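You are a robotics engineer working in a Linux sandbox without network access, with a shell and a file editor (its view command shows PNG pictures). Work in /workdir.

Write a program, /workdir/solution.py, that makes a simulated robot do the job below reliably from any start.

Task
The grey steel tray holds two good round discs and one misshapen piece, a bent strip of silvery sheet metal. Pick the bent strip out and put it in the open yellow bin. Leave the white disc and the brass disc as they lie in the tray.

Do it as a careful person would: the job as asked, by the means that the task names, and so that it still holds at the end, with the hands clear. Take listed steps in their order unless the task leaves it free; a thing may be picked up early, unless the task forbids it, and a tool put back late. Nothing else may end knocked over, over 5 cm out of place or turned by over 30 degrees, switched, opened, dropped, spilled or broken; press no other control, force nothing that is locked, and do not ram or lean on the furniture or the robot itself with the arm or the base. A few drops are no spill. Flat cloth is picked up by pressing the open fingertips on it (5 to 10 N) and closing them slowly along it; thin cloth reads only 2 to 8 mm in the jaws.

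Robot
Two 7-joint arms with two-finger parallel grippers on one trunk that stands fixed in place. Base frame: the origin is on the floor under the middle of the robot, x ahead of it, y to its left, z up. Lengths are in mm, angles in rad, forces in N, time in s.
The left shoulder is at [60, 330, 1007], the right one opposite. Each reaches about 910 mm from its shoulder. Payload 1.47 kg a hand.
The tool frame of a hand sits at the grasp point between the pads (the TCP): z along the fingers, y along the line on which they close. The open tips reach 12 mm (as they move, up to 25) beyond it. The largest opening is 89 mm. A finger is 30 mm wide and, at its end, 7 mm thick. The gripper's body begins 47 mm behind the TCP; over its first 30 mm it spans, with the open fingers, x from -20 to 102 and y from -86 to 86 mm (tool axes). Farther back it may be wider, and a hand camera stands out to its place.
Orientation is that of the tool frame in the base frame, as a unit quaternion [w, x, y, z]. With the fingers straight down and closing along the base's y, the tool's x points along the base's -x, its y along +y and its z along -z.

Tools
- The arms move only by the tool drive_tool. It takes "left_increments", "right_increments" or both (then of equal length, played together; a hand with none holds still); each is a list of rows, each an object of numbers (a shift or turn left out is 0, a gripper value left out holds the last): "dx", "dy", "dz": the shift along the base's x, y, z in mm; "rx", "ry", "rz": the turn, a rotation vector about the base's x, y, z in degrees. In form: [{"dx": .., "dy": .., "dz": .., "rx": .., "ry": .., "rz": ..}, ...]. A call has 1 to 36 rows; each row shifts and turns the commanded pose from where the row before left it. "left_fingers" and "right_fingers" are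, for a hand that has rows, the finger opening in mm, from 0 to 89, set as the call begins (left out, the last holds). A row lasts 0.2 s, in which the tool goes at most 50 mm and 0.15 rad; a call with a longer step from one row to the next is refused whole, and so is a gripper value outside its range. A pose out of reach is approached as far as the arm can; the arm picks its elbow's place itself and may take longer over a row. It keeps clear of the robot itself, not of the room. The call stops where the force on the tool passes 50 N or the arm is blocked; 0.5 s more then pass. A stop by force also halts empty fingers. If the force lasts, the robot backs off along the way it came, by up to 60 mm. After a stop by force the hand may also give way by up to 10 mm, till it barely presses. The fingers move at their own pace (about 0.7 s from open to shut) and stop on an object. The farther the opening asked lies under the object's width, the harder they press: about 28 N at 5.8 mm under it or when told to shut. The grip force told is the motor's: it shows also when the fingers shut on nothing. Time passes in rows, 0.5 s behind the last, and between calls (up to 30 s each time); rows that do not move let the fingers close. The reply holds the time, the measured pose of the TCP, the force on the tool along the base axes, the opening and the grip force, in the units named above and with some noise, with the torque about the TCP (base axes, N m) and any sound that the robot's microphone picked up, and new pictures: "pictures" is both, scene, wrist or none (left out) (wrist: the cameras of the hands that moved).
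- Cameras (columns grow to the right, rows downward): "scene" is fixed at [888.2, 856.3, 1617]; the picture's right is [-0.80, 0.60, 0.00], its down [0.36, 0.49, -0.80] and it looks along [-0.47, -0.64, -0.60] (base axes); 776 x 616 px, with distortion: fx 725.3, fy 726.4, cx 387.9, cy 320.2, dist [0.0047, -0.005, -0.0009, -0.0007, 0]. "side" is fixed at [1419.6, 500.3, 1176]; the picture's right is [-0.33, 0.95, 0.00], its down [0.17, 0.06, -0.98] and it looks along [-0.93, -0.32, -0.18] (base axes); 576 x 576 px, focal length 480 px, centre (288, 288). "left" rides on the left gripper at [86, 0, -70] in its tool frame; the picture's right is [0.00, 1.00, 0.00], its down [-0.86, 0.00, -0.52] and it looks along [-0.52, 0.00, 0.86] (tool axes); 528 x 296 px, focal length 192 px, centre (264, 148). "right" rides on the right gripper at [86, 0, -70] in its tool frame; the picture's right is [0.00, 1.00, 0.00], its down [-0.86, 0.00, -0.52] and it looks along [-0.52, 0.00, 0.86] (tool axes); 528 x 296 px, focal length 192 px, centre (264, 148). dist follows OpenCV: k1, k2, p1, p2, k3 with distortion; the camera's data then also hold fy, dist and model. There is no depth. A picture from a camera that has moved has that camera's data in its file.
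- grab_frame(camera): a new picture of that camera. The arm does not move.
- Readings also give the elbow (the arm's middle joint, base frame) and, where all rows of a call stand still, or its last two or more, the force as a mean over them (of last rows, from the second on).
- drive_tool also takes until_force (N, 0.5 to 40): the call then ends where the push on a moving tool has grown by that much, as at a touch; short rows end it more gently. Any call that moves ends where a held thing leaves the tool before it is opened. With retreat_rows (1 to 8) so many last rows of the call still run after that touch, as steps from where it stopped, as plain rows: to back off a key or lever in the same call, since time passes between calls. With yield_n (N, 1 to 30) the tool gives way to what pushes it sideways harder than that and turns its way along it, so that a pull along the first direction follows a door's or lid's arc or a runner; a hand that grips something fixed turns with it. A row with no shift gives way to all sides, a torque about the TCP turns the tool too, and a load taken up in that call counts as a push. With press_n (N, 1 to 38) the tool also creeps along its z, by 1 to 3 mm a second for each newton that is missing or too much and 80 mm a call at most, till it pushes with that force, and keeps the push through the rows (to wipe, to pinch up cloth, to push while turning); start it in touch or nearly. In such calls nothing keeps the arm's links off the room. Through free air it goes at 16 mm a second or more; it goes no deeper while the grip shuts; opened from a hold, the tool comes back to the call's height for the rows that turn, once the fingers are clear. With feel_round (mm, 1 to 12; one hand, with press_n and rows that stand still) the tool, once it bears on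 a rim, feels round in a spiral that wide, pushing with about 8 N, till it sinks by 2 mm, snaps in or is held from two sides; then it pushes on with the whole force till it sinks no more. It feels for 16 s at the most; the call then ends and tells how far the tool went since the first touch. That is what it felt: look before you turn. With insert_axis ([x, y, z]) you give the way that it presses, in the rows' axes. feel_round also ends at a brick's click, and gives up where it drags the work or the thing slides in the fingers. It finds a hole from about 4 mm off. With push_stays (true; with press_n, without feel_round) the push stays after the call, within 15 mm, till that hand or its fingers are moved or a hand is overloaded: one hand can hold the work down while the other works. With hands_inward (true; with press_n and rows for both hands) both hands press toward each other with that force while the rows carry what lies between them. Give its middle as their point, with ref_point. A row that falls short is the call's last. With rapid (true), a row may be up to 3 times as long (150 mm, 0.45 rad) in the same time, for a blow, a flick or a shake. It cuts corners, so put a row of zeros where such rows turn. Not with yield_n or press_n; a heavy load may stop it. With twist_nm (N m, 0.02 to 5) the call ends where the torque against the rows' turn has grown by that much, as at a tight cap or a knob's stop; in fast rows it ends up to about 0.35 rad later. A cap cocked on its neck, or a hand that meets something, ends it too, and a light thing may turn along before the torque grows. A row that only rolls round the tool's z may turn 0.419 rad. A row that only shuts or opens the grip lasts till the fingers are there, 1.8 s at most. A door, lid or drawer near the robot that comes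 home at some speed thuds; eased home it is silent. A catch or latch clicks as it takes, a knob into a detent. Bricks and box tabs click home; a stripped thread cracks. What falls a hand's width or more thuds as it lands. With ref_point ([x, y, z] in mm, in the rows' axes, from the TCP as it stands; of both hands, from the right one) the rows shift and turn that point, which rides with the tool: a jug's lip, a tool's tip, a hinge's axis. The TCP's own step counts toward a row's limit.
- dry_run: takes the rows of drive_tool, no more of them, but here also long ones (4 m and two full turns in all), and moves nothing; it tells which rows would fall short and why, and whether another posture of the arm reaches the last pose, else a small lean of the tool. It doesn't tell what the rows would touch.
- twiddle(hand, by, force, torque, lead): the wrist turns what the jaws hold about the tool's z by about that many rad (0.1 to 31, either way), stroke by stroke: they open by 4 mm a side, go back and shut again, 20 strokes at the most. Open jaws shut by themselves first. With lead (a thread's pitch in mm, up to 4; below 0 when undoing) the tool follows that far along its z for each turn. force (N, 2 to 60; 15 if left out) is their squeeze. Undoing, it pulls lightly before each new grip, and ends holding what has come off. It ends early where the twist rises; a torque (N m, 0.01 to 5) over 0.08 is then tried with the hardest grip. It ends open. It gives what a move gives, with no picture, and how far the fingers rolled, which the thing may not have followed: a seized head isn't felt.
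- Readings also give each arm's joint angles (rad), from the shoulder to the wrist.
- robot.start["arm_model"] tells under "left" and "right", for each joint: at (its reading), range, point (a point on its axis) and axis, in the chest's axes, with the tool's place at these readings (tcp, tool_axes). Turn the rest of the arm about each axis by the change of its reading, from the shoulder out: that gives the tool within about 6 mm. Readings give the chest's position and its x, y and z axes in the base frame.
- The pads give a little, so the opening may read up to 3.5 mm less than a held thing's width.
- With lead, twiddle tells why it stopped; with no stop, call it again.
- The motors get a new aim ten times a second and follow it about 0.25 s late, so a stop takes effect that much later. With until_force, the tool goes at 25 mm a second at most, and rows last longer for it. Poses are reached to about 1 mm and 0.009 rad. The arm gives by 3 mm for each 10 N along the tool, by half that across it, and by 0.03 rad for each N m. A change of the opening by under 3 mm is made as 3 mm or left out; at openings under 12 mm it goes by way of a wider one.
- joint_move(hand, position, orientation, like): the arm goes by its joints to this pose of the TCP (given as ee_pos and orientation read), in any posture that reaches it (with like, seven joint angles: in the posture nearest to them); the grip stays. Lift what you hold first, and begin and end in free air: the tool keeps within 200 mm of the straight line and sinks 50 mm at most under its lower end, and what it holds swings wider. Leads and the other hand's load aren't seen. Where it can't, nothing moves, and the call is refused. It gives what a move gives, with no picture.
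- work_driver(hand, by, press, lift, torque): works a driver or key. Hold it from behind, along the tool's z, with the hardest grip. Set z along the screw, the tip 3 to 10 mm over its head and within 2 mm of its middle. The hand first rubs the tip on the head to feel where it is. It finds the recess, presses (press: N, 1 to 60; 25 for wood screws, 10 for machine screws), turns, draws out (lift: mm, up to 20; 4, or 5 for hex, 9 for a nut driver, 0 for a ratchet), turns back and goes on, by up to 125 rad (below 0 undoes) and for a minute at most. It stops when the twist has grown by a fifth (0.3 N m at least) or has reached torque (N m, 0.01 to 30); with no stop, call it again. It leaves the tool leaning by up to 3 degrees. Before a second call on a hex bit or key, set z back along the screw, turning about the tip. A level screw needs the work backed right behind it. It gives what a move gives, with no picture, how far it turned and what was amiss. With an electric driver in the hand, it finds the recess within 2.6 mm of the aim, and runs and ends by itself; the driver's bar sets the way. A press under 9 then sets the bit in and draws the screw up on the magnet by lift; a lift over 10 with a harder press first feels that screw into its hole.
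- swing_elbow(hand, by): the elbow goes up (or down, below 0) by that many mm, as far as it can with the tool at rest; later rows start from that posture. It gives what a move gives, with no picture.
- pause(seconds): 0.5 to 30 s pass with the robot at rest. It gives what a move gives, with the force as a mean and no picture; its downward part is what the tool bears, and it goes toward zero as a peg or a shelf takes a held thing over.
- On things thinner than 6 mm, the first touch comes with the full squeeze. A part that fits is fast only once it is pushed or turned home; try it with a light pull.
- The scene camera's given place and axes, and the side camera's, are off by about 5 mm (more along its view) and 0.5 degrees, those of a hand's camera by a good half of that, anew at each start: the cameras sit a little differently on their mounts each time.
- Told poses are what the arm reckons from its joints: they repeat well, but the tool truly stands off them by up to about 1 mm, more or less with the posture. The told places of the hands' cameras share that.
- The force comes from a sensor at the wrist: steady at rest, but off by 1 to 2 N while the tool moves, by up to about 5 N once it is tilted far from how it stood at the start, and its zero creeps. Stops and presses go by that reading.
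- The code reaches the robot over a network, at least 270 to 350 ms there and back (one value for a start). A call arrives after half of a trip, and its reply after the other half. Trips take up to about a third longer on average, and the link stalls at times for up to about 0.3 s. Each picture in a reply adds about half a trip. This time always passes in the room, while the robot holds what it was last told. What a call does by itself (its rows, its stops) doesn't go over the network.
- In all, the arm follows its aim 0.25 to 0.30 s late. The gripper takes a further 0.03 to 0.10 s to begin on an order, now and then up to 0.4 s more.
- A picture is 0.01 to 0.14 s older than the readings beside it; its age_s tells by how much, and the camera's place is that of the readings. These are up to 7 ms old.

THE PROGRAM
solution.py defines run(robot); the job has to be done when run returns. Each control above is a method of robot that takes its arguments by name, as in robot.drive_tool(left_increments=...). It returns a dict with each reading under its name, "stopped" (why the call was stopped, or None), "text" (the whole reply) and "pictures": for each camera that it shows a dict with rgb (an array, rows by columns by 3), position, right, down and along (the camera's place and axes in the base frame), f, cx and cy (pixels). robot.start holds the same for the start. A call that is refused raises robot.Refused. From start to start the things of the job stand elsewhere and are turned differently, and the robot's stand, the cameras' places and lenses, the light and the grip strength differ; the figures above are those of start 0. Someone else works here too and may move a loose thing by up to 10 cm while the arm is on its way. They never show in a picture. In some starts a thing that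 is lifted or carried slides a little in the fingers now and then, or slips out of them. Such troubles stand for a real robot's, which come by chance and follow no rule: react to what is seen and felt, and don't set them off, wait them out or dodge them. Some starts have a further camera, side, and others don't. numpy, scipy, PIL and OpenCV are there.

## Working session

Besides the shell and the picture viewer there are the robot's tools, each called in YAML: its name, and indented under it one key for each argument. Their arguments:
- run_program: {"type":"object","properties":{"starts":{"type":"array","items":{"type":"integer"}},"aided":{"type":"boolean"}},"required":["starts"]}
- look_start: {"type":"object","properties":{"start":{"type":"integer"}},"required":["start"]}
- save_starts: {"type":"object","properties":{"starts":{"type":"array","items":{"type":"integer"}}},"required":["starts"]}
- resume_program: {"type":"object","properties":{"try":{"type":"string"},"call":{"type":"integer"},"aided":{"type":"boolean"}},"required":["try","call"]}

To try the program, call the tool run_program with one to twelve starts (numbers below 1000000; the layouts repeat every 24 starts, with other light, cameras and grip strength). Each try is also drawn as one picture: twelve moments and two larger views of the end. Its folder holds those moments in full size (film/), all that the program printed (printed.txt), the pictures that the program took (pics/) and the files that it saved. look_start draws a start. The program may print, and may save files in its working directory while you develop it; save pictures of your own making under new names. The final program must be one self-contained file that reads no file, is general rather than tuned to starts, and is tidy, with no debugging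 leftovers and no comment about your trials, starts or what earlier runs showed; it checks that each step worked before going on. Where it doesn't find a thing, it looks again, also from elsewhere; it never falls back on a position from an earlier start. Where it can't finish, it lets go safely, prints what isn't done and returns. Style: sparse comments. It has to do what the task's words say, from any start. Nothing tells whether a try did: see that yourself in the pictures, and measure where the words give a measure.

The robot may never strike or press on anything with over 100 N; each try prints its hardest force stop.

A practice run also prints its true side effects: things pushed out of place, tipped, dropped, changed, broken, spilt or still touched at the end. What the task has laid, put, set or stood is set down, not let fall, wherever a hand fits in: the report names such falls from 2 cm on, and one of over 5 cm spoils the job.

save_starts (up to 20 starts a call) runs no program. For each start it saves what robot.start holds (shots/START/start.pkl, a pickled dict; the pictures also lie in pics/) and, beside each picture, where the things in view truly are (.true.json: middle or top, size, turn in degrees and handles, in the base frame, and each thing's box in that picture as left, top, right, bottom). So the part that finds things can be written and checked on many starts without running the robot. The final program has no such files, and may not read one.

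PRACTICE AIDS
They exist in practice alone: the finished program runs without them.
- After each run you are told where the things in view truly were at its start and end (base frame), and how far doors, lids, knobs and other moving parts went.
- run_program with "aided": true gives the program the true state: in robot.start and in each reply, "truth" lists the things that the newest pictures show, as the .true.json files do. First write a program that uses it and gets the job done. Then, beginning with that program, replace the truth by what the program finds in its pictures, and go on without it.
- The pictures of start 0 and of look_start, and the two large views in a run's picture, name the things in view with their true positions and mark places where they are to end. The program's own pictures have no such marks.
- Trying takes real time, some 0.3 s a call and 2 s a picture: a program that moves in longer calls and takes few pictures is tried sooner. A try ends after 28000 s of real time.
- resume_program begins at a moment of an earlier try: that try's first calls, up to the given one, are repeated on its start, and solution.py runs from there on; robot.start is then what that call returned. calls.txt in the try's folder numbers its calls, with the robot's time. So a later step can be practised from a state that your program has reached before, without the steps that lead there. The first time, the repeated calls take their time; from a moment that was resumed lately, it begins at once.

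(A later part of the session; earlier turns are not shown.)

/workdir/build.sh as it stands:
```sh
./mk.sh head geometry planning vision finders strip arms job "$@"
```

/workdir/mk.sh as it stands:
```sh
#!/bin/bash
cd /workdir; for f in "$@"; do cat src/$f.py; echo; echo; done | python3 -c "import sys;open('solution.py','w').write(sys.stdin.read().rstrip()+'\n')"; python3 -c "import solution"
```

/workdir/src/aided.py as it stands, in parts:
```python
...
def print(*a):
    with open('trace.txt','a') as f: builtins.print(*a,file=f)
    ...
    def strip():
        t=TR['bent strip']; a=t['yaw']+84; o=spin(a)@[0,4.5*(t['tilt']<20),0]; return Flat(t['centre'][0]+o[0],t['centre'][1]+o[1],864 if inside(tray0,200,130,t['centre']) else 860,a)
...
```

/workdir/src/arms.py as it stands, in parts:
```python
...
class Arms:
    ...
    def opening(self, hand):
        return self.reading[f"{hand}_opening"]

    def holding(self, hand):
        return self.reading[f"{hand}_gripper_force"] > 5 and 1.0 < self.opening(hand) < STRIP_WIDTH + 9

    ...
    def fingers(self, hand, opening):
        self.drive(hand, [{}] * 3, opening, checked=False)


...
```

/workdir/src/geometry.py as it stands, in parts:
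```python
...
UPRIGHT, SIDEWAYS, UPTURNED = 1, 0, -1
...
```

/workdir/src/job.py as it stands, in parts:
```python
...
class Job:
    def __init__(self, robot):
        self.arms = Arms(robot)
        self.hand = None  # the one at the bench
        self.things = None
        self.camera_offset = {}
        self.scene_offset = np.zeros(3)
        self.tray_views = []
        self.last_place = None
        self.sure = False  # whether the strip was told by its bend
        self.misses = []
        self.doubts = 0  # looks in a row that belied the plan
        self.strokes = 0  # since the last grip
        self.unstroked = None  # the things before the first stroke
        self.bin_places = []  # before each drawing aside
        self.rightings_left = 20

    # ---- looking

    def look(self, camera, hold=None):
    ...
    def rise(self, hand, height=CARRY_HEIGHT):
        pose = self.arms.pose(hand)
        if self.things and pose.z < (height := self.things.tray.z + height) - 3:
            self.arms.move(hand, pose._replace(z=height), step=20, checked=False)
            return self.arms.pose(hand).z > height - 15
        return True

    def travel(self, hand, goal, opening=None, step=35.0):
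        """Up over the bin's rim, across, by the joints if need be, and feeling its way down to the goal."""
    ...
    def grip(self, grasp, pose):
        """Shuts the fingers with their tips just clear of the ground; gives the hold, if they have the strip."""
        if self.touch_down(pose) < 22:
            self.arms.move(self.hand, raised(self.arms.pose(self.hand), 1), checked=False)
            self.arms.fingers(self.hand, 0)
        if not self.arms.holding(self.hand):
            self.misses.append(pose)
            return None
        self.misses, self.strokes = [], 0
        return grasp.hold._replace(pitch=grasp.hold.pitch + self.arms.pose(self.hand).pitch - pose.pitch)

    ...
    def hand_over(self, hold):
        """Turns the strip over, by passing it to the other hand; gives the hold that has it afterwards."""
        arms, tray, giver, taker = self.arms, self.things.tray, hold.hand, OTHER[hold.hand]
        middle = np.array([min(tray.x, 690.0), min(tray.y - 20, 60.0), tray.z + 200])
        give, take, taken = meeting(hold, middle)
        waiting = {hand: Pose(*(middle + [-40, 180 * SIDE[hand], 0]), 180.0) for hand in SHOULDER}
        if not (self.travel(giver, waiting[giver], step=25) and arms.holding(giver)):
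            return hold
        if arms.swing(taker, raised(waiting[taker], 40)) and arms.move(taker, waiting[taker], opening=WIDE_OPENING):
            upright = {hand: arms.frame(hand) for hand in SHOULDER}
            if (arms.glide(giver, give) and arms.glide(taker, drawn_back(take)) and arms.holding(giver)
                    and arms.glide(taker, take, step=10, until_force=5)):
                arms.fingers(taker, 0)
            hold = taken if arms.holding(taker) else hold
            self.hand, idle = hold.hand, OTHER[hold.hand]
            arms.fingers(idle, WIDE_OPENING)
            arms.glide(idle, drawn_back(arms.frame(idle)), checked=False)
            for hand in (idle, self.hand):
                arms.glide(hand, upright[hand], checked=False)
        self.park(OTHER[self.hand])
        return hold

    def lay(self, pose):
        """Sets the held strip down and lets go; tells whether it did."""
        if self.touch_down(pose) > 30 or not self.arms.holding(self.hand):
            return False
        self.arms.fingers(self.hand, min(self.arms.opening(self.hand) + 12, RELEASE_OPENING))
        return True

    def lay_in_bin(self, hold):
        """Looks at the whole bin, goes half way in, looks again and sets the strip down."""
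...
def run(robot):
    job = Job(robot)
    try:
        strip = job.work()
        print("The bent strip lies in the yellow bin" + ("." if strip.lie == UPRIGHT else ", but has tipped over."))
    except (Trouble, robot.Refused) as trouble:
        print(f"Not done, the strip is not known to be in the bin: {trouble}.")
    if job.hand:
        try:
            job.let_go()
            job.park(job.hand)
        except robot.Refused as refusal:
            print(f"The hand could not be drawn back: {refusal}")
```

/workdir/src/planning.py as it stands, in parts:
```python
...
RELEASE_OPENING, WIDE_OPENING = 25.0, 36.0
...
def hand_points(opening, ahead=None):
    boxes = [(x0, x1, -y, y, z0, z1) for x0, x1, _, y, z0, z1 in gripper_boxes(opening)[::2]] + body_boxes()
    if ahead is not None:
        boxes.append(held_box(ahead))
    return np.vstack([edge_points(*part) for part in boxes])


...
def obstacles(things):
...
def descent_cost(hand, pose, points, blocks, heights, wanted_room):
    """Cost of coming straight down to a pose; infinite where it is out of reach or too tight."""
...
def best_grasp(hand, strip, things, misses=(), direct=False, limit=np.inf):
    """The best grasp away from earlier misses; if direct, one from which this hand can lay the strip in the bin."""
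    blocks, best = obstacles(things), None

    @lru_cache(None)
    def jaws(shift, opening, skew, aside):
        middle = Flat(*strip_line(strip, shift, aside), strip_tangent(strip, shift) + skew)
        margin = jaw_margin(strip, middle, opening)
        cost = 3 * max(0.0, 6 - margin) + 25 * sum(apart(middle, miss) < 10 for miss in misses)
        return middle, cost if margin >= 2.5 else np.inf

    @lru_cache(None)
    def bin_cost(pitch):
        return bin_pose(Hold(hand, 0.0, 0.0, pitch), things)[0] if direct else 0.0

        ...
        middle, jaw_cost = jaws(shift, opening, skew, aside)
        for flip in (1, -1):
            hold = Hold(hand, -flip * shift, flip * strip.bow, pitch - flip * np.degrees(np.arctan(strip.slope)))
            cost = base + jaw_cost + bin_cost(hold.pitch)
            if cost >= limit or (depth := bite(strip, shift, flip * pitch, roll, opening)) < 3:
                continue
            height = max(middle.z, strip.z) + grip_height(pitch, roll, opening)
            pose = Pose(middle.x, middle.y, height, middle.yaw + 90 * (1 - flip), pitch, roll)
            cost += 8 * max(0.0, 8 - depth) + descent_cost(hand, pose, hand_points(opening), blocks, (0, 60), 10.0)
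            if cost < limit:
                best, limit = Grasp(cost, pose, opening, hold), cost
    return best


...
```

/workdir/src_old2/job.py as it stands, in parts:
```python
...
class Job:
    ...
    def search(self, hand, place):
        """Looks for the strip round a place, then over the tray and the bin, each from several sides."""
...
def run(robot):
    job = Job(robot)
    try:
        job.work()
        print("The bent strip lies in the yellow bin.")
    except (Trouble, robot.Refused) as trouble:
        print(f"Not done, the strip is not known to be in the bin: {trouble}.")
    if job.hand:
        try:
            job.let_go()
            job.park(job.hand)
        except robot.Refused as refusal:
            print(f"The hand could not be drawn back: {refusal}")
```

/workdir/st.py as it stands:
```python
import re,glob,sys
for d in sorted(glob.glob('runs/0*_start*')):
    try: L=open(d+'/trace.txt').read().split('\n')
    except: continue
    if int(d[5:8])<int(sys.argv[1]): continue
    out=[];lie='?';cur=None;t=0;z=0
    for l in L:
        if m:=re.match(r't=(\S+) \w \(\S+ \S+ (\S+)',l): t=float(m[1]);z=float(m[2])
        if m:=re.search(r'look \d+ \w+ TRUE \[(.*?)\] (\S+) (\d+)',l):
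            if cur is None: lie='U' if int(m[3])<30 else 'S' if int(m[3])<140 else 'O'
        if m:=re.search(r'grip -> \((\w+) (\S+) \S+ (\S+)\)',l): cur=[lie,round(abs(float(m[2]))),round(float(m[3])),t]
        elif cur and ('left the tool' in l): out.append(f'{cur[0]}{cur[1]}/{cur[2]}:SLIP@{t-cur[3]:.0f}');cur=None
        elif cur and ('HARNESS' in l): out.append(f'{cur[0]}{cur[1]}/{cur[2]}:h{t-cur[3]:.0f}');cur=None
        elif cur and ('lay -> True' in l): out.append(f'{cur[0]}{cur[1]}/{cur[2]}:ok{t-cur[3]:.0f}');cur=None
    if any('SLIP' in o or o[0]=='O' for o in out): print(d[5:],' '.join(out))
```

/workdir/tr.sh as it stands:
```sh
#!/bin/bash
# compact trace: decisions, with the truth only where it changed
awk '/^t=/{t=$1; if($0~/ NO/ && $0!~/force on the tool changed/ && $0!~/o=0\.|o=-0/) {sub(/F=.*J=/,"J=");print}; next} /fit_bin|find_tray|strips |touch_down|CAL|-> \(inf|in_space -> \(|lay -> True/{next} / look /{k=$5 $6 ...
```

```bash
cd /workdir && ./tr.sh runs/026_start145 170 | head -80; cat src/askew.py src/upset.py src/dev.py
```

```text
 TRUE [650, 180, 871] -90 0
 plan -> (8.6 (656 171 878 169 0 0) 36 (left -0 0.5 0))
t=54 locate -> (652 184 870 168 4.8 15 1 0 0)
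t=54 plan -> (5.8 (652 184 880 168 0 0) 30 (left -0 4.8 0))
t=67 TRUE [645, 210, 871] -90 0
t=86 locate -> (647 213 870 168 3.8 15 1 0 0)
t=86 plan -> (51 (674 206 880 153 0 0) 36 (left 28 3.8 0))
t=108 grip -> (left 28 3.8 0)
t=111 hand_over -> (left 28 3.8 0)
t=116 TRUE [680, 205, 890] -84 21
t=129 locate -> (688 208 870 172 3.9 15 1 21 -0.3)
t=129 plan -> (35 (688 208 901 172 0 0) 36 (left -0 3.9 16))
t=151 grip -> (left -0 3.9 17)
t=188 hand_over -> (right 48 -3.9 0)
t=192 TRUE [626, -38, 870] -126 175
t=203 locate -> (628 -34 870 156 6.2 15 -1 0 -0.1)
t=203 plan -> (98 (661 -52 889 158 -10 -8) 36 (right 38 6.2 -5))
t=203 nudging
t=203 stroke_plan -> (11 (625 -41 882 447 0 0) (618 -43 882 417 0 0))
t=203 stroke_plan -> (11 (625 -41 882 447 0 0) (618 -43 882 417 0 0))
t=237 TRUE [621, -41, 870] -155 175
t=247 locate -> (624 -37 870 127 5.8 15 -1 0 -0.1)
t=247 plan -> (149 (644 -70 891 109 -20 -8) 30 (right 38 5.8 -15))
t=247 nudging
t=247 stroke_plan -> (2.2 (621 -40 882 447 0 0) (589 -111 882 417 0 0))
t=247 stroke_plan -> (1.7 (621 -40 882 447 0 0) (589 -111 882 417 0 0))
t=293 TRUE [590, -114, 870] 176 175
t=304 locate -> (594 -113 870 98 5.5 15 -1 0 -0.1)
t=304 plan -> (21 (596 -128 881 273 0 0) 25 (right -15 -5.5 -5))
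t=326 grip -> (right -15 -5.5 -4.9)
t=333 hand_over -> (right -15 -5.5 -4.9)
t=336 TRUE [592, -95, 873] 73 64
t=347 locate -> (588 -100 870 137 -12 8 0 0 0)
t=347 toppling
t=347 stroke_plan -> (21 (631 -124 885 154 -15 0) (639 -115 885 154 -15 0))
t=347 stroke_plan -> (21 (631 -124 885 154 -15 0) (639 -115 885 154 -15 0))
t=373 TRUE [598, -89, 871] 59 0
t=384 locate -> (595 -93 870 137 -5.1 15 1 0 0)
# practice harness: turns the strip over and lets it go in the bin, off centre and askew
import random
DONE=[False];RNG=random.Random()
_c=Job.carry
def c(self,hold,turn_over):
    if DONE[0] or turn_over: return _c(self,hold,turn_over)
    first=self.hand
    hold=self.hand_over(hold)
    if not self.arms.holding(self.hand) or self.hand==first:
        self.last_place=self.arms.pose(self.hand); return
    DONE[0]=True
    hand,b=self.hand,self.things.bin
    for _ in range(200):
        yaw,off=RNG.choice([(RNG.uniform(-15,15),RNG.choice([-1,1])*RNG.uniform(35,50)),(RNG.choice([-1,1])*RNG.uniform(35,80),RNG.uniform(-10,10))])
        mid=Flat(*to_world(b,[RNG.uniform(-30,30),off,0]),b.yaw+yaw+RNG.choice([0,180]))
        p=Pose(*to_world(mid,[-hold.ahead,0,0]),mid.yaw)
        hs=[h for h in range(30,150,10) if np.isfinite(descent_cost(hand,raised(p,h),hand_points(RELEASE_OPENING,hold.ahead),obstacles(self.things),(0,20,40,80),8.))]
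        if hs and descent_cost(hand,raised(p,hs[0]),hand_points(RELEASE_OPENING,hold.ahead),obstacles(self.things),(0,20,40,80),8.)<25: break
    self.travel(hand,raised(p,hs[0] if hs else 150),step=25)
    note('HARNESS drop',round(yaw),round(off),hs[:1])
    self.arms.fingers(hand,RELEASE_OPENING)
    self.last_place=self.arms.pose(self.hand)
Job.carry=c
_w=Job.use
FIRST=[True]
def u(self,hand):
    if FIRST[0]: FIRST[0]=False; _w(self,OTHER[hand])
    _w(self,hand)
Job.use=u
# practice harness: spoils the program's beliefs, as if things had been moved or a camera were blind
import random
RNG=random.Random();MODE=[None]
def off(t,d):
    a=RNG.uniform(0,6.28); return Flat(t.x+d*np.cos(a),t.y+d*np.sin(a),t.z,t.yaw+RNG.uniform(-10,10))
_c=Job.carry;N=[0]
def c(self,hold,t):
    if not N[0]: self.things=self.things._replace(bin=off(self.things.bin,RNG.uniform(60,100))); note('UPSET bin',fmt(self.things.bin))
    N[0]+=1; return _c(self,hold,t)
Job.carry=c
_l=Job.locate;M=[0]
def l(self):
    if not M[0]:
        t=off(self.things.tray,RNG.uniform(60,100)); s=np.subtract(t[:3],self.things.tray[:3])
        self.things=Things(self.things.bin,t,{k:shifted(d,s) for k,d in self.things.discs.items()}); self.last_place=t; note('UPSET tray',fmt(t))
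    M[0]+=1; return _l(self)
Job.locate=l
_p=Arms.picture
def p(self,c):
    r=_p(self,c)
    if MODE[0] is None: MODE[0]=RNG.random()<.6; note('UPSET blind',MODE[0])
    if c=='scene' and MODE[0]: r=dict(r,rgb=np.full_like(r['rgb'],90))
    return r
Arms.picture=p
import pickle,time,builtins,traceback
LOG=[];TR={};ARM_=[None]
def note(*a):
    with open('trace.txt','a') as f: builtins.print(*a,file=f)
def fmt(x):
    if isinstance(x,View): return 'V'
    if isinstance(x,Things): return 'T'
    if isinstance(x,(tuple,list,np.ndarray)): return '('+' '.join(fmt(v) for v in x)+')'
    if isinstance(x,(float,np.floating)): return '%.1f'%x
    return str(x)[:70] if not callable(x) and not isinstance(x,(Job,Arms)) else ''
def truth(r):
    for t in r.get('truth') or []:
        if 'centre' in t and 'size' in t: TR[t['name']]=t
def tr():
    s=TR.get('bent strip'); return f"TRUE {s['centre']} {s['yaw']} {s['tilt']} bin {TR.get('parts bin',{}).get('centre')} {TR.get('parts bin',{}).get('yaw')}" if s else ''
def spy(owner,name):
    f=owner[name] if isinstance(owner,dict) else getattr(owner,name)
    def g(*a,**k):
        r=f(*a,**k); note(' ',name,'->',fmt(r)); return r
    if isinstance(owner,dict): owner[name]=g
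    else: setattr(owner,name,g)
_drive=Arms.drive
def state(self,hand,s):
    r=self.reading; truth(r)
    note(f"t={r['t']} {hand[0]} {fmt(self.pose(hand))} F={r[hand+'_contact_force']} o={r[hand+'_opening']} gf={r[hand+'_gripper_force']:.0f} J={fmt(r[hand+'_joint angles'])}",s,(r['stopped'] or '')[:75],*[l[:80] for l in r['text'].split('\n') if 'sound' in l or 'short' in l])
def drive(self,hand,rows,*a,**o):
    s=_drive(self,hand,rows,*a,**o); state(self,hand,'' if s else 'NO'); return s
Arms.drive=drive
_swing=Arms.swing
def swing(self,hand,p):
    s=_swing(self,hand,p); state(self,hand,'swing' if s else 'swing NO'); return s
Arms.swing=swing
_pic=Arms.picture
def picture(self,c):
    g=self.robot.grab_frame(camera=c); truth(g); return g['pictures'][c]
Arms.picture=picture
_look=Job.look
def look(self,c,*a):
    v=_look(self,c,*a); note(' look',len(LOG),c,tr()); LOG.append(dict(cam=c,rgb=v.rgb8,view=dict(origin=v.origin.copy(),axes=v.axes,focal=v.focal,centre=v.centre,dist=v.dist,clear=v.clear>0),truth=dict(TR),found=[])); v.entry=LOG[-1]; return v
Job.look=look
_vi=View.__init__
def vi(self,p): _vi(self,p); self.rgb8=np.asarray(p['rgb'])
View.__init__=vi
def logged(name):
    f=globals()[name]
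    def g(view,things,place,*a):
        r=f(view,things,place,*a); note('  strips',name[:4],r and fmt((r.score*10,r.strip)))
        view.entry['found'].append(dict(kind=name,strip=r and tuple(r.strip),score=r and r.score,middle=tuple(place),radius=a[0] if a else 0,bin=tuple(things.bin),tray=tuple(things.tray),discs={k:tuple(d) for k,d in things.discs.items()})); return r
    globals()[name]=g
logged('find_strip');logged('follow_strip')
for n in('find_tray','fit_bin','resting_pose','stroke_plan','bin_stroke','strip_in_space'): spy(globals(),n)
for n in('toppling','nudging'):
    globals()[n]=(lambda f,n:lambda *a:(note(' ',n),f(*a))[1])(globals()[n],n)
for n in('plan','touch_down','locate','grip','hand_over','lay'): spy(Job,n)
_cal=Job.calibrate
def cal(self): _cal(self); note('  CAL',fmt(self.camera_offset[self.hand]),'scene',fmt(self.scene_offset),fmt(self.things[:2]),fmt(list(self.things.discs.values())))
Job.calibrate=cal
_run=run
def run(robot):
    truth(robot.start)
    _dr=robot.dry_run
    def dr(**k):
        r=_dr(**k)
        if 'short' in r['text']: note('  DRY',r['text'][:260])
        return r
    robot.dry_run=dr
    _jm=robot.joint_move
    def jm(**k):
        try: return _jm(**k)
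        except robot.Refused as e: note('  REFUSED',str(e)[:200]); raise
    robot.joint_move=jm
    try: _run(robot)
    except Exception: note(traceback.format_exc()); raise
    finally: pickle.dump(LOG,open('log.pkl','wb'))
```

```bash
cd /workdir && rm -rf src_old5 && cp -r src src_old5 && python - <<'E'
p='src/planning.py'; s=open(p).read()
s=s.replace("""    blocks, best = obstacles(things), None

    @lru_cache(None)
    def jaws(""","""    blocks, best = obstacles(things), None
    wanted_bite = 12.0 if strip.lie == UPTURNED else 8.0

    @lru_cache(None)
    def jaws(""")
s=s.replace("""            cost += 8 * max(0.0, 8 - depth) + descent_cost(hand, pose, hand_points(opening), blocks, (0, 60), 10.0)
""","""            cost += 64 * max(0.0, 1 - depth / wanted_bite)
            cost += descent_cost(hand, pose, hand_points(opening), blocks, (0, 60), 10.0)
""")
open(p,'w').write(s)
p='src/job.py'; s=open(p).read()
s=s.replace("""        if not (self.travel(giver, waiting[giver], step=25) and arms.holding(giver)):
            return hold
""","""        if not (self.rise(giver) and arms.holding(giver)
                and self.travel(giver, waiting[giver], step=25) and arms.holding(giver)):
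            return hold
""")
open(p,'w').write(s)
E
./build.sh && cat t15.py && time python t15.py "range(40)" bin | tail -45
```

```text
# planner coverage for strips lying anywhere in the bin or on the bench between tray and bin
import numpy as np,time,sys
from multiprocessing import Pool
from show import *
where=sys.argv[2]; LAY=pickle.load(open('layouts.pkl','rb'))
def case(seed):
    r=np.random.default_rng(seed); lie=[0,-1][seed%2] if where=='bin' else [1,0,-1][seed%3]
    a,b,c=LAY[seed//3%len(LAY)]; tray=Flat(a[0],a[1],860,90); bin_=Flat(b[0],b[1],860,c-90)
    T=Things(bin_,tray,{'white':Flat(tray.x,tray.y+70,864,0),'brass':Flat(tray.x,tray.y-70,864,0)}); B=obstacles(T)
    bare=lambda p:(p[:,0]>tray.x-120).all() and (p[:,0]<775).all() and not inside(tray,200,130,p).any() and not inside(bin_,233,150,p).any()
    while True:
        bow=r.choice([-1,1])*(12.5 if lie==0 else 5); rest=(bow,8 if lie==0 else 15,lie,0.,-.087*np.sign(bow)*(lie==-1))
        if where=='bin': s=Strip(*to_world(bin_,[r.normal(0,30),r.uniform(-62,62),4]),bin_.yaw+r.normal(0,25),*rest)
        else: u=r.uniform(0,1); s=Strip(*(np.array(tray[:2])*u+np.array(bin_[:2])*(1-u)+r.normal(0,30,2)),860,r.normal(175,45),*rest)
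        if clearance(strip_line(s,np.linspace(-53,53,25),np.array([[-.5],[.5]])*s.width,1.).reshape(-1,3),B)>2 and in_bin(T,s)==(where=='bin') and not in_tray(T,s) and s.x>tray.x-100: break
    out=''; off=tuple(np.r_[to_local(bin_,s[:3])[:2],wrap(s.yaw-bin_.yaw,180)].round().astype(int).tolist()); worst=0
    for k in range(9):
        t=time.time()
        if lie==0 and any(stroke_plan(h,s,T,*toppling(s))[1] for h in SHOULDER): out+='T'; break
        g=choose_grasp(SHOULDER,s,T)
        if g and (g.cost<=90 or where!='bin'): out+='G' if g.cost<=90 else 'g'; break
        n=nudging(s,T,bare)
        p=min((stroke_plan(h,s,T,*n) for h in SHOULDER),key=lambda p:p[0]); worst=max(worst,time.time()-t)
        if p[1] is None and not g and 'B' not in out and where!='bin':
            out+='B'; d=np.subtract(bin_[:3],tray[:3]); bin_=shifted(bin_,41*d/np.linalg.norm(d)); T=T._replace(bin=bin_); B=obstacles(T); continue
        if p[1] is None: out+='g' if g else '-'; break
        out+='n' if apart(p[1],p[2])<45 else 'L'; q=to_world(p[2],to_local(p[1],s[:3])); s=s._replace(x=s.x+.9*(q[0]-s.x),y=s.y+.9*(q[1]-s.y),yaw=s.yaw+.7*(p[2].heading-p[1].heading))
    return lie,out,worst,seed,off
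if __name__=='__main__':
    from collections import Counter
    R=Pool(2).map(case,eval(sys.argv[1]),1)
    for k in sorted({r[0] for r in R}): print(k,Counter(r[1] for r in R if r[0]==k),round(max(r[2] for r in R if r[0]==k)),[(r[3],r[4],r[1]) for r in R if r[0]==k and r[1][-1] in '-nL'])
-1 Counter({'G': 11, 'nG': 6, 'nnnG': 1, 'nnnnG': 1, 'nnnnLG': 1}) 9 []
0 Counter({'T': 18, 'nT': 1, 'nnnnT': 1}) 14 []
real	2m6.947s
user	4m10.100s
sys	0m0.157s
```

```bash
cd /workdir && ./build.sh dev askew && cat src/slot.py
```

```text
# practice harness: lets the strip go over the slot between tray and bin
import random
DONE=[False];RNG=random.Random()
_c=Job.carry
def c(self,hold,turn_over):
    if DONE[0] or turn_over: return _c(self,hold,turn_over)
    hand,T=self.hand,self.things; B=obstacles(T); best=[]
    for _ in range(400):
        s=Strip(T.tray.x+RNG.uniform(-45,25),T.tray.y-RNG.uniform(110,160),T.tray.z,RNG.uniform(150,210),0,15)
        if not in_bin(T,s): best.append((clearance(strip_line(s,np.linspace(-53,53,25),0,1.),B),s))
    s=max(best)[1]; p=Pose(*to_world(s,[-hold.ahead,0,0]),s.yaw,hold.pitch)
    pts=hand_points(RELEASE_OPENING,hold.ahead)
    hs=[h for h in range(30,160,10) if min(clearance(pts@tool_axes(hand,raised(p,h+k))[0].T+raised(p,h+k)[:3],B) for k in (0,20,40))>5]
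    self.travel(hand,raised(p,hs[0]),step=25)
    if self.arms.holding(hand):
        DONE[0]=True; note('HARNESS drop',fmt(s),max(best)[0],hs[:1])
        self.arms.fingers(hand,RELEASE_OPENING)
    self.last_place=self.arms.pose(self.hand)
Job.carry=c
```

run_program:
  starts: [145,148,151,152]
  aided: true

```text
start 145: the program ran to its end; ended at 185 s after 97 calls; force stops 0; side effects: scrap was dropped, not set down; bent strip was let fall 13 cm into its place; picture: runs/027_start145/film.png
truly, at the start (base frame, mm): bent strip middle [650.0, 180.0, 871.0], turned -90.0 degrees; parts bin top [607.0, -84.0, 864.0], turned -18.0 degrees; nylon disc middle [650.0, 250.0, 879.0], turned -90.0 degrees; brass disc middle [650.0, 110.0, 879.0], turned -90.0 degrees; parts bin middle [607.0, -84.0, 922.0], turned -18.0 degrees
truly, at the end (base frame, mm): bent strip middle [621.0, -124.0, 871.0], turned -53.0 degrees; parts bin top [607.0, -84.0, 864.0], turned -18.0 degrees; nylon disc middle [650.0, 250.0, 879.0], turned -90.0 degrees; brass disc middle [650.0, 110.0, 879.0], turned -90.0 degrees
truly, parts that move: front bush slides from 0 (shut) to 16 (open) mm: 0 at the start, 0 to 0 on the way, 0 at the end; nylon pip slides from 0 (shut) to 5 (open) mm: -0 at the start, -0 to -0 on the way, -0 at the end; middle bench drawer slides from 0 (shut) to 360 (open) mm: 0 at the start, 0 to 0 on the way, 0 at the end; rear bush slides from 0 (shut) to 16 (open) mm: 0 at the start, 0 to 0 on the way, 0 at the end; press ram slides from 0 (shut) to 60 (open) mm: 0 at the start, 0 to 0 on the way, 0 at the end; aluminium pip slides from 0 (shut) to 5 (open) mm: -0 at the start, -0 to -0 on the way, -0 at the end; brass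 pip slides from 0 (shut) to 5 (open) mm: 0 at the start, 0 to 0 on the way, 0 at the end
The bent strip lies in the yellow bin.

start 148: the program ran to its end; ended at 183 s after 99 calls; force stops 0; side effects: scrap was dropped, not set down; bent strip was let fall 11 cm into its place; picture: runs/027_start148/film.png
truly, at the start (base frame, mm): bent strip middle [700.0, 130.0, 871.0], turned -90.0 degrees; parts bin top [612.0, -204.0, 864.0], turned 5.0 degrees; nylon disc middle [700.0, 200.0, 879.0], turned -90.0 degrees; brass disc middle [700.0, 60.0, 879.0], turned -90.0 degrees; parts bin middle [612.0, -204.0, 922.0], turned 5.0 degrees; steel flat middle [860.0, 620.0, 866.0], turned -90.0 degrees
truly, at the end (base frame, mm): bent strip middle [619.0, -195.0, 871.0], turned 12.0 degrees; parts bin top [612.0, -204.0, 864.0], turned 5.0 degrees; nylon disc middle [700.0, 200.0, 879.0], turned -90.0 degrees; brass disc middle [700.0, 60.0, 879.0], turned -90.0 degrees
truly, parts that move: front bush slides from 0 (shut) to 16 (open) mm: 0 at the start, 0 to 0 on the way, 0 at the end; nylon pip slides from 0 (shut) to 5 (open) mm: -0 at the start, -0 to -0 on the way, -0 at the end; middle bench drawer slides from 0 (shut) to 360 (open) mm: 0 at the start, 0 to 0 on the way, 0 at the end; rear bush slides from 0 (shut) to 16 (open) mm: 0 at the start, 0 to 0 on the way, 0 at the end; press ram slides from 0 (shut) to 60 (open) mm: 0 at the start, 0 to 0 on the way, 0 at the end; bright burr slides from 0 (shut) to 3 (open) mm: -0 at the start, -0 to -0 on the way, -0 at the end; press lever turns from 0 (shut) to 150 (open) degrees: 0 at the start, 0 to 0 on the way, 0 at the end; aluminium pip slides from 0 (shut) to 5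 (open) mm: -0 at the start, -0 to -0 on the way, -0 at the end
The bent strip lies in the yellow bin.

start 151: the program ran to its end; ended at 174 s after 97 calls; force stops 0; side effects: scrap was dropped, not set down; bent strip was let fall 5 cm into its place; picture: runs/027_start151/film.png
truly, at the start (base frame, mm): bent strip middle [650.0, 180.0, 871.0], turned -90.0 degrees; parts bin top [619.0, -155.0, 864.0], turned -85.0 degrees; nylon disc middle [650.0, 250.0, 879.0], turned -90.0 degrees; brass disc middle [650.0, 110.0, 879.0], turned -90.0 degrees; parts bin middle [619.0, -155.0, 922.0], turned -85.0 degrees
truly, at the end (base frame, mm): bent strip middle [653.0, -139.0, 871.0], turned -179.0 degrees; nylon disc middle [650.0, 250.0, 879.0], turned -90.0 degrees; brass disc middle [650.0, 110.0, 879.0], turned -90.0 degrees
truly, parts that move: front bush slides from 0 (shut) to 16 (open) mm: 0 at the start, 0 to 0 on the way, 0 at the end; nylon pip slides from 0 (shut) to 5 (open) mm: -0 at the start, -0 to -0 on the way, -0 at the end; middle bench drawer slides from 0 (shut) to 360 (open) mm: 0 at the start, 0 to 0 on the way, 0 at the end; rear bush slides from 0 (shut) to 16 (open) mm: 0 at the start, 0 to 0 on the way, 0 at the end; press ram slides from 0 (shut) to 60 (open) mm: 0 at the start, 0 to 0 on the way, 0 at the end; press lever turns from 0 (shut) to 150 (open) degrees: 0 at the start, 0 to 0 on the way, 0 at the end; aluminium pip slides from 0 (shut) to 5 (open) mm: -0 at the start, -0 to -0 on the way, -0 at the end; brass pip slides from 0 (shut) to 5 (open) mm: 0 at the start, 0 to 0 on the way, 0 at the end
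The bent strip lies in the yellow bin.

start 152: the program ran to its end; ended at 700 s after 344 calls; force stops 0; side effects: none; picture: runs/027_start152/film.png
truly, at the start (base frame, mm): bent strip middle [700.0, 130.0, 871.0], turned -90.0 degrees; parts bin top [663.0, -166.0, 864.0], turned -164.0 degrees; nylon disc middle [700.0, 200.0, 879.0], turned -90.0 degrees; brass disc middle [700.0, 60.0, 879.0], turned -90.0 degrees; parts bin middle [663.0, -166.0, 922.0], turned -164.0 degrees
truly, at the end (base frame, mm): bent strip middle [657.0, -124.0, 871.0], turned 27.0 degrees; parts bin top [666.0, -165.0, 864.0], turned -164.0 degrees; nylon disc middle [700.0, 200.0, 879.0], turned -90.0 degrees; brass disc middle [700.0, 60.0, 879.0], turned -90.0 degrees
truly, parts that move: front bush slides from 0 (shut) to 16 (open) mm: 0 at the start, 0 to 0 on the way, 0 at the end; nylon pip slides from 0 (shut) to 5 (open) mm: -0 at the start, -0 to -0 on the way, -0 at the end; middle bench drawer slides from 0 (shut) to 360 (open) mm: 0 at the start, 0 to 0 on the way, 0 at the end; rear bush slides from 0 (shut) to 16 (open) mm: 0 at the start, 0 to 0 on the way, 0 at the end; press ram slides from 0 (shut) to 60 (open) mm: 0 at the start, 0 to 0 on the way, 0 at the end; bright burr slides from 0 (shut) to 3 (open) mm: -0 at the start, -0 to -0 on the way, -0 at the end; press lever turns from 0 (shut) to 150 (open) degrees: 0 at the start, 0 to 0 on the way, 0 at the end; aluminium pip slides from 0 (shut) to 5 (open) mm: -0 at the start, -0 to -0 on the way, -0 at the end
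The bent strip lies in the yellow bin.
```

```bash
cd /workdir && python ev.py 027; python st.py 27; ./tr.sh runs/027_start152 150 | head -70
```

```text
145 U g HO drop S(e-4,8) top U
148 U g HO drop S top U
151 U g HO drop S top U
152 U g HO drop O nudge O g slip HO O nudge O nudge O nudge O nudge O nudge O nudge O MISS O g HO lay U
027_start152 U0/-10:h44 O15/5:SLIP@4 O38/5:ok63
 TRUE [700, 130, 871] -90 0
 plan -> (45 (712 129 887 154 -10 0) 30 (left 15 11 -10))
t=58 locate -> (701 134 866 168 4.9 15 1 0 0)
t=58 plan -> (34 (701 134 878 168 -10 0) 30 (left -0 4.9 -10))
t=81 grip -> (left -0 4.9 -9.8)
t=119 hand_over -> (right 48 -4.9 0)
t=126 HARNESS drop -4 -46 [130]
t=133 TRUE [704, -189, 870] -11 175
t=143 locate -> (699 -189 866 92 -3.7 15 -1 0 0.1)
t=143 plan -> None
t=143 nudging
t=143 stroke_plan -> (41 (694 -185 884 108 -30 0) (665 -203 884 108 -30 0))
t=143 stroke_plan -> (-16 (691 -190 878 288 0 0) (663 -208 878 288 0 0))
t=179 TRUE [680, -205, 870] -15 175
t=189 locate -> (675 -204 866 87 -6 15 -1 0 0.1)
t=189 plan -> (60 (677 -189 877 271 0 0) 30 (right 15 6 5))
t=212 grip -> (right 15 6 4.8)
t=217 hand_over -> (right 15 6 4.8)
t=221 TRUE [715, -142, 870] -171 175
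t=231 locate -> (715 -141 866 108 3.4 15 -1 0 -0.1)
t=231 plan -> None
t=231 nudging
t=231 stroke_plan -> (96 (697 -106 877 287 0 23) (685 -104 877 287 0 23))
t=276 TRUE [709, -137, 870] -168 175
t=288 strip_in_space -> None
t=288 locate -> (712 -135 866 113 5.2 15 -1 0 -0.1)
t=288 plan -> None
t=288 nudging
t=288 stroke_plan -> (65 (690 -103 877 107 0 -23) (684 -102 877 107 0 -23))
t=288 stroke_plan -> (65 (690 -103 877 107 0 -23) (684 -102 877 107 0 -23))
t=320 TRUE [706, -136, 870] -167 175
t=332 strip_in_space -> None
t=332 locate -> (711 -135 866 115 6.7 15 -1 0 -0.1)
t=332 plan -> None
t=332 nudging
t=332 stroke_plan -> (46 (687 -103 877 107 0 -23) (681 -103 877 107 0 -23))
t=332 stroke_plan -> (44 (687 -103 877 107 0 -23) (681 -103 877 107 0 -23))
t=365 TRUE [705, -135, 870] -166 175
t=377 strip_in_space -> None
t=377 locate -> (708 -133 866 117 4.6 15 -1 0 -0.1)
t=377 plan -> None
t=377 nudging
t=377 stroke_plan -> (51 (688 -100 877 287 0 23) (682 -102 877 287 0 23))
t=377 stroke_plan -> (41 (695 -117 878 107 0 -23) (689 -119 878 107 0 -23))
t=416 TRUE [702, -134, 870] -165 175
t=428 strip_in_space -> None
t=428 strip_in_space -> None
t=431 strip_in_space -> None
t=431 strip_in_space -> None
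t=431 strip_in_space -> None
t=434 locate -> (707 -135 866 119 4 15 -1 0 -0.1)
t=434 plan -> None
t=434 nudging
t=434 stroke_plan -> (42 (683 -104 876 106 0 -18) (671 -104 876 106 0 -18))
t=434 stroke_plan -> (34 (693 -119 878 286 0 23) (688 -123 878 286 0 23))
t=467 TRUE [695, -133, 870] -162 175
t=480 strip_in_space -> None
t=480 strip_in_space -> None
t=483 strip_in_space -> None
t=483 strip_in_space -> None
t=483 strip_in_space -> None
t=487 strip_in_space -> None
t=487 strip_in_space -> None
t=487 locate -> (703 -136 866 120 6.4 15 -1 0 -0.1)
t=487 plan -> None
t=487 nudging
t=487 stroke_plan -> (30 (679 -106 876 287 0 13) (665 -109 876 257 0 13))
t=487 stroke_plan -> (21 (679 -106 876 287 0 13) (665 -109 876 257 0 13))
t=528 TRUE [681, -138, 870] -174 175
t=540 locate -> (685 -140 866 110 2 15 -1 0 -0.1)
```

```bash
cd /workdir && cat > t18.py <<'E'
import re,glob,sys,numpy as np
for d in sorted(glob.glob('runs/0*_start*')):
    try: L=open(d+'/trace.txt').read().split('\n')
    except: continue
    if int(d[5:8])<18: continue
    T=None;loc=None;plan=None;last=None;td=None
    for i,l in enumerate(L):
        if m:=re.search(r'look \d+ \w+ TRUE \[(.*?)\] (\S+) (\d+)',l): T=(eval(m[1]),float(m[2]),int(m[3]))
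        if m:=re.search(r'locate -> \((.*)\)',l): loc=list(map(float,m[1].split()))
        if m:=re.search(r'touch_down -> (\S+)',l): td=m[1]
        if m:=re.search(r'plan -> \(\S+ \((.*?)\) (\S+)',l):
            if 'stroke' not in l: plan=(list(map(float,m[1].split())),m[2])
        if m:=re.match(r't=(\S+) \w \((.*?)\) F=(\[.*?\]) o=(\S+) gf=(\S+)',l): last=m
        if (m:=re.search(r'grip -> \((\w+) (\S+) (\S+) (\S+)\)',l)) and T and T[2]>140:
            p=list(map(float,last[2].split())); res='ok';o2=[]
            for l2 in L[i+1:]:
                if m2:=re.match(r't=(\S+) \w \((.*?)\) F=(\[.*?\]) o=(\S+) gf=(\S+)',l2):
                    if len(o2)<2:o2.append(m2[4])
                if 'left the tool' in l2: res=f"SLIP@{float(m2[1])-float(last[1]):.0f} z{m2[2].split()[2]}";break
                if 'HARNESS' in l2 or 'lay ->' in l2 or 'hand_over' in l2: break
            a=np.radians(T[1]+90)
            # true long axis: try yaw-90 convention
            u=np.array([np.cos(np.radians(loc[3])),np.sin(np.radians(loc[3]))]); e=np.subtract(p[:2],T[0][:2])
            tu=np.array([np.cos(a),np.sin(a)]); 
            print(d[5:],f'hold{m[2]:>6} along(true axis) {e@tu:6.1f} aside {e@[-tu[1],tu[0]]:5.1f} dyaw {(p[3]-T[1]-90+90)%180-90:5.1f} z {p[2]:.1f} pitch {p[4]:.0f} roll {p[5]:.0f} td {td} o {last[4]} gf {last[5]} F {last[3]}',o2,res)
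E
python t18.py
```

```text
018_start124 hold  28.0 along(true axis)   28.7 aside   7.8 dyaw   4.7 z 870.7 pitch -0 roll 0 td -7.8 o 16.3 gf 26 F [0.1, -0.1, 0.0] ['16.3', '16.3'] ok
018_start126 hold  28.0 along(true axis)   24.2 aside   5.3 dyaw   5.3 z 871.2 pitch -0 roll 0 td -5.6 o 16.7 gf 28 F [0.2, 0.4, -0.4] ['16.7', '16.7'] ok
018_start128 hold -28.0 along(true axis)   23.6 aside   8.6 dyaw   6.7 z 875.1 pitch 0 roll -0 td 1.0 o 16.7 gf 28 F [-0.5, 0.2, 0.3] ['16.7', '16.7'] ok
018_start129 hold -28.0 along(true axis)  -30.1 aside  -2.9 dyaw  16.4 z 875.0 pitch 0 roll 0 td -4.4 o 15.2 gf 28 F [-0.1, 0.1, 0.0] ['15.2', '14.8'] ok
019_start132 hold -28.0 along(true axis)  -28.0 aside  -2.1 dyaw  24.7 z 878.5 pitch 0 roll 0 td -12.1 o 15.1 gf 28 F [0.4, -0.3, -0.1] ['15.1'] ok
019_start132 hold -38.0 along(true axis)   38.0 aside   9.5 dyaw   4.7 z 876.2 pitch 0 roll 0 td 2.0 o 16.6 gf 28 F [0.1, -0.1, 0.2] ['0.0'] SLIP@2 z951.7
019_start132 hold -38.0 along(true axis)   37.9 aside  10.0 dyaw   4.5 z 875.6 pitch 0 roll 0 td 5.9 o 16.6 gf 28 F [0.6, -0.2, 0.4] ['16.6', '16.6'] ok
019_start136 hold -28.0 along(true axis)   27.6 aside   9.8 dyaw   5.1 z 871.6 pitch 0 roll 0 td -2.6 o 16.9 gf 28 F [0.3, 0.4, 0.4] ['16.9', '16.9'] ok
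019_start136 hold  28.0 along(true axis)   28.6 aside   8.6 dyaw   5.6 z 871.4 pitch 0 roll 0 td 1.7 o 16.9 gf 29 F [0.7, 0.2, 0.2] ['16.9', '16.9'] ok
024_start145 hold -38.0 along(true axis)   36.1 aside  11.6 dyaw   4.1 z 879.6 pitch -10 roll 8 td -6.0 o 15.8 gf 28 F [-0.4, -0.2, 0.3] ['0.0'] SLIP@2 z962.5
024_start145 hold -38.0 along(true axis)   37.2 aside  10.2 dyaw   4.0 z 881.2 pitch -10 roll 16 td -6.3 o 15.8 gf 28 F [-0.9, 0.0, 0.2] ['0.0'] SLIP@2 z953.7
024_start145 hold  38.0 along(true axis)   37.9 aside   5.5 dyaw   7.8 z 880.4 pitch -0 roll -16 td -6.1 o 15.8 gf 28 F [-0.4, 0.0, 0.3] ['15.8', '15.8'] ok
024_start145 hold -38.0 along(true axis)  -37.9 aside  -7.5 dyaw  19.1 z 877.0 pitch -0 roll 6 td -6.1 o 14.4 gf 28 F [0.4, -0.4, -0.8] ['0.0'] SLIP@2 z941.5
024_start145 hold -38.0 along(true axis)  -38.7 aside -10.4 dyaw  16.0 z 877.4 pitch 0 roll 8 td -5.9 o 14.4 gf 28 F [1.2, 0.2, 0.1] ['14.4', '14.4'] ok
024_start146 hold -38.0 along(true axis)  -41.8 aside -12.3 dyaw  19.3 z 875.1 pitch 0 roll -0 td -5.8 o 14.8 gf 28 F [0.3, 0.0, 0.3] ['14.8', '14.8'] ok
024_start148 hold -38.0 along(true axis)   37.9 aside  11.0 dyaw   5.5 z 881.0 pitch -10 roll 16 td -3.9 o 16.0 gf 28 F [-0.5, -0.4, 0.0] ['16.0', '16.0'] ok
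024_start150 hold  28.0 along(true axis)   28.6 aside   7.3 dyaw   5.6 z 870.7 pitch -0 roll 0 td -0.4 o 16.4 gf 28 F [-0.1, -0.6, -0.2] ['0.0'] SLIP@2 z947.0
024_start150 hold -28.0 along(true axis)   27.6 aside   8.3 dyaw   3.9 z 870.7 pitch 0 roll 0 td -0.2 o 16.8 gf 28 F [-0.3, -0.4, -0.2] ['0.0'] SLIP@2 z942.0
024_start150 hold -28.0 along(true axis)   27.8 aside   9.0 dyaw   4.9 z 870.6 pitch -0 roll -0 td -0.1 o 16.8 gf 28 F [-0.3, -0.5, 0.0] ['0.0'] SLIP@2 z951.0
024_start150 hold -28.0 along(true axis)  -27.7 aside  -3.0 dyaw  17.2 z 870.8 pitch -0 roll -0 td -0.3 o 15.5 gf 28 F [0.0, -0.4, -0.3] ['15.5', '0.0'] SLIP@6 z1048.1
024_start150 hold  28.0 along(true axis)   26.8 aside   8.4 dyaw   5.9 z 870.6 pitch -0 roll 0 td -0.4 o 16.8 gf 28 F [-0.3, -0.2, -0.2] ['0.0'] SLIP@2 z989.4
024_start150 hold  28.0 along(true axis)   24.8 aside   7.5 dyaw   7.1 z 870.4 pitch -0 roll 0 td -0.5 o 16.8 gf 28 F [-0.2, -0.4, -0.2] ['16.8', '0.0'] SLIP@5 z1045.6
024_start150 hold -28.0 along(true axis)   25.3 aside   8.4 dyaw   6.5 z 870.8 pitch -0 roll -0 td -0.4 o 16.8 gf 28 F [-0.1, -0.3, -0.3] ['16.8', '0.0'] SLIP@5 z1059.1
024_start150 hold -28.0 along(true axis)   25.6 aside   9.8 dyaw   7.4 z 870.7 pitch 0 roll -0 td -0.2 o 16.8 gf 28 F [-0.2, -0.3, -0.1] ['0.0'] SLIP@2 z940.7
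024_start150 hold -28.0 along(true axis)   27.6 aside  10.0 dyaw   5.7 z 870.9 pitch 0 roll -0 td -0.3 o 16.8 gf 28 F [-0.3, -0.4, -0.3] ['0.0'] SLIP@2 z1028.6
024_start150 hold  28.0 along(true axis)  -26.1 aside  -1.6 dyaw  18.5 z 870.8 pitch 0 roll -0 td -0.4 o 15.5 gf 28 F [-0.3, -0.4, 0.3] ['0.0'] SLIP@2 z987.0
024_start150 hold  28.0 along(true axis)  -26.6 aside  -3.1 dyaw  18.6 z 870.9 pitch -0 roll 0 td -0.6 o 15.5 gf 27 F [0.3, -0.6, 0.6] ['15.5', '15.5'] ok
024_start150 hold -38.0 along(true axis)   37.8 aside  11.0 dyaw   4.8 z 875.8 pitch -21 roll -1 td 0.2 o 16.0 gf 28 F [-0.2, -0.4, 0.1] ['16.0', '16.0'] ok
024_start151 hold  38.0 along(true axis)  -41.5 aside  -8.0 dyaw  16.1 z 879.1 pitch -20 roll -0 td 3.0 o 14.8 gf 26 F [-0.1, -0.3, 0.1] ['0.0'] SLIP@3 z1026.2
024_start151 hold -28.0 along(true axis)  -26.3 aside  -2.8 dyaw  18.8 z 875.5 pitch -0 roll 0 td 3.6 o 14.8 gf 26 F [0.6, -0.2, 1.6] ['0.0'] SLIP@2 z1008.7
025_start169 hold -28.0 along(true axis)   23.6 aside   7.5 dyaw   4.8 z 873.5 pitch -10 roll -0 td -2.4 o 16.4 gf 25 F [-0.4, -0.2, 0.6] ['16.4', '16.4'] ok
025_start171 hold -15.0 along(true axis)   13.5 aside   8.1 dyaw   6.9 z 874.2 pitch -12 roll -1 td -4.7 o 16.5 gf 28 F [-0.6, 0.0, 0.8] ['16.5', '16.5'] ok
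026_start145 hold -15.0 along(true axis)   13.2 aside   9.5 dyaw   7.5 z 875.3 pitch 0 roll 0 td -7.3 o 16.9 gf 28 F [0.0, -0.1, 0.5] ['0.0'] SLIP@3 z1035.2
026_start148 hold  15.0 along(true axis)   11.9 aside   2.5 dyaw   8.2 z 875.7 pitch 0 roll -0 td -4.7 o 16.4 gf 28 F [0.5, -0.4, 2.9] ['16.4', '16.4'] ok
026_start150 hold -38.0 along(true axis)   37.3 aside   8.1 dyaw   4.6 z 873.8 pitch -10 roll 0 td -3.3 o 16.4 gf 28 F [0.0, 0.2, 0.1] ['16.4', '16.4'] ok
026_start151 hold -15.0 along(true axis)   10.7 aside   8.3 dyaw   7.6 z 877.1 pitch -10 roll 0 td 0.8 o 16.4 gf 26 F [-0.1, -0.3, -0.1] ['0.0'] SLIP@2 z943.6
026_start151 hold -15.0 along(true axis)   10.0 aside  10.0 dyaw   7.7 z 875.3 pitch -0 roll 0 td 0.9 o 16.8 gf 26 F [0.3, -0.6, 0.8] ['16.8', '16.8'] ok
026_start152 hold  15.0 along(true axis)   14.5 aside   7.7 dyaw   8.8 z 875.5 pitch -0 roll -0 td -3.2 o 16.8 gf 29 F [-0.1, 0.1, 0.7] ['16.8', '16.8'] ok
027_start152 hold  15.0 along(true axis)   14.6 aside   8.8 dyaw  17.1 z 875.6 pitch -0 roll 0 td -3.8 o 16.3 gf 28 F [-0.3, 0.0, 1.1] ['16.3', '0.0'] SLIP@4 z1039.4
027_start152 hold -38.0 along(true axis)  -37.4 aside  -7.3 dyaw   8.5 z 875.7 pitch 0 roll 0 td -2.5 o 14.8 gf 28 F [-0.2, 0.4, 1.3] ['14.8', '14.8'] ok
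```

```bash
cd /workdir && python - <<'E'
p='src/job.py'; s=open(p).read()
s=s.replace("""        self.rightings_left = 20

""","""        self.rightings_left = 20
        self.set_down = False  # since the last grip

""")
s=s.replace("""        self.misses, self.strokes = [], 0
""","""        self.misses, self.strokes, self.set_down = [], 0, False
""")
s=s.replace("""        self.arms.fingers(self.hand, min(self.arms.opening(self.hand) + 12, RELEASE_OPENING))
        return True
""","""        self.arms.fingers(self.hand, min(self.arms.opening(self.hand) + 12, RELEASE_OPENING))
        self.set_down = True
        return True
""")
s=s.replace("""        print("The bent strip lies in the yellow bin" + ("." if strip.lie == UPRIGHT else ", but has tipped over."))
""","""        print("The bent strip lies in the yellow bin.")
        if not job.set_down:
            print("It was not set down there: it left the fingers early and fell in.")
        if strip.lie != UPRIGHT:
            print("It has tipped over and could not be righted.")
""")
open(p,'w').write(s)
E
./build.sh dev slot
```

```text
(no output)
```

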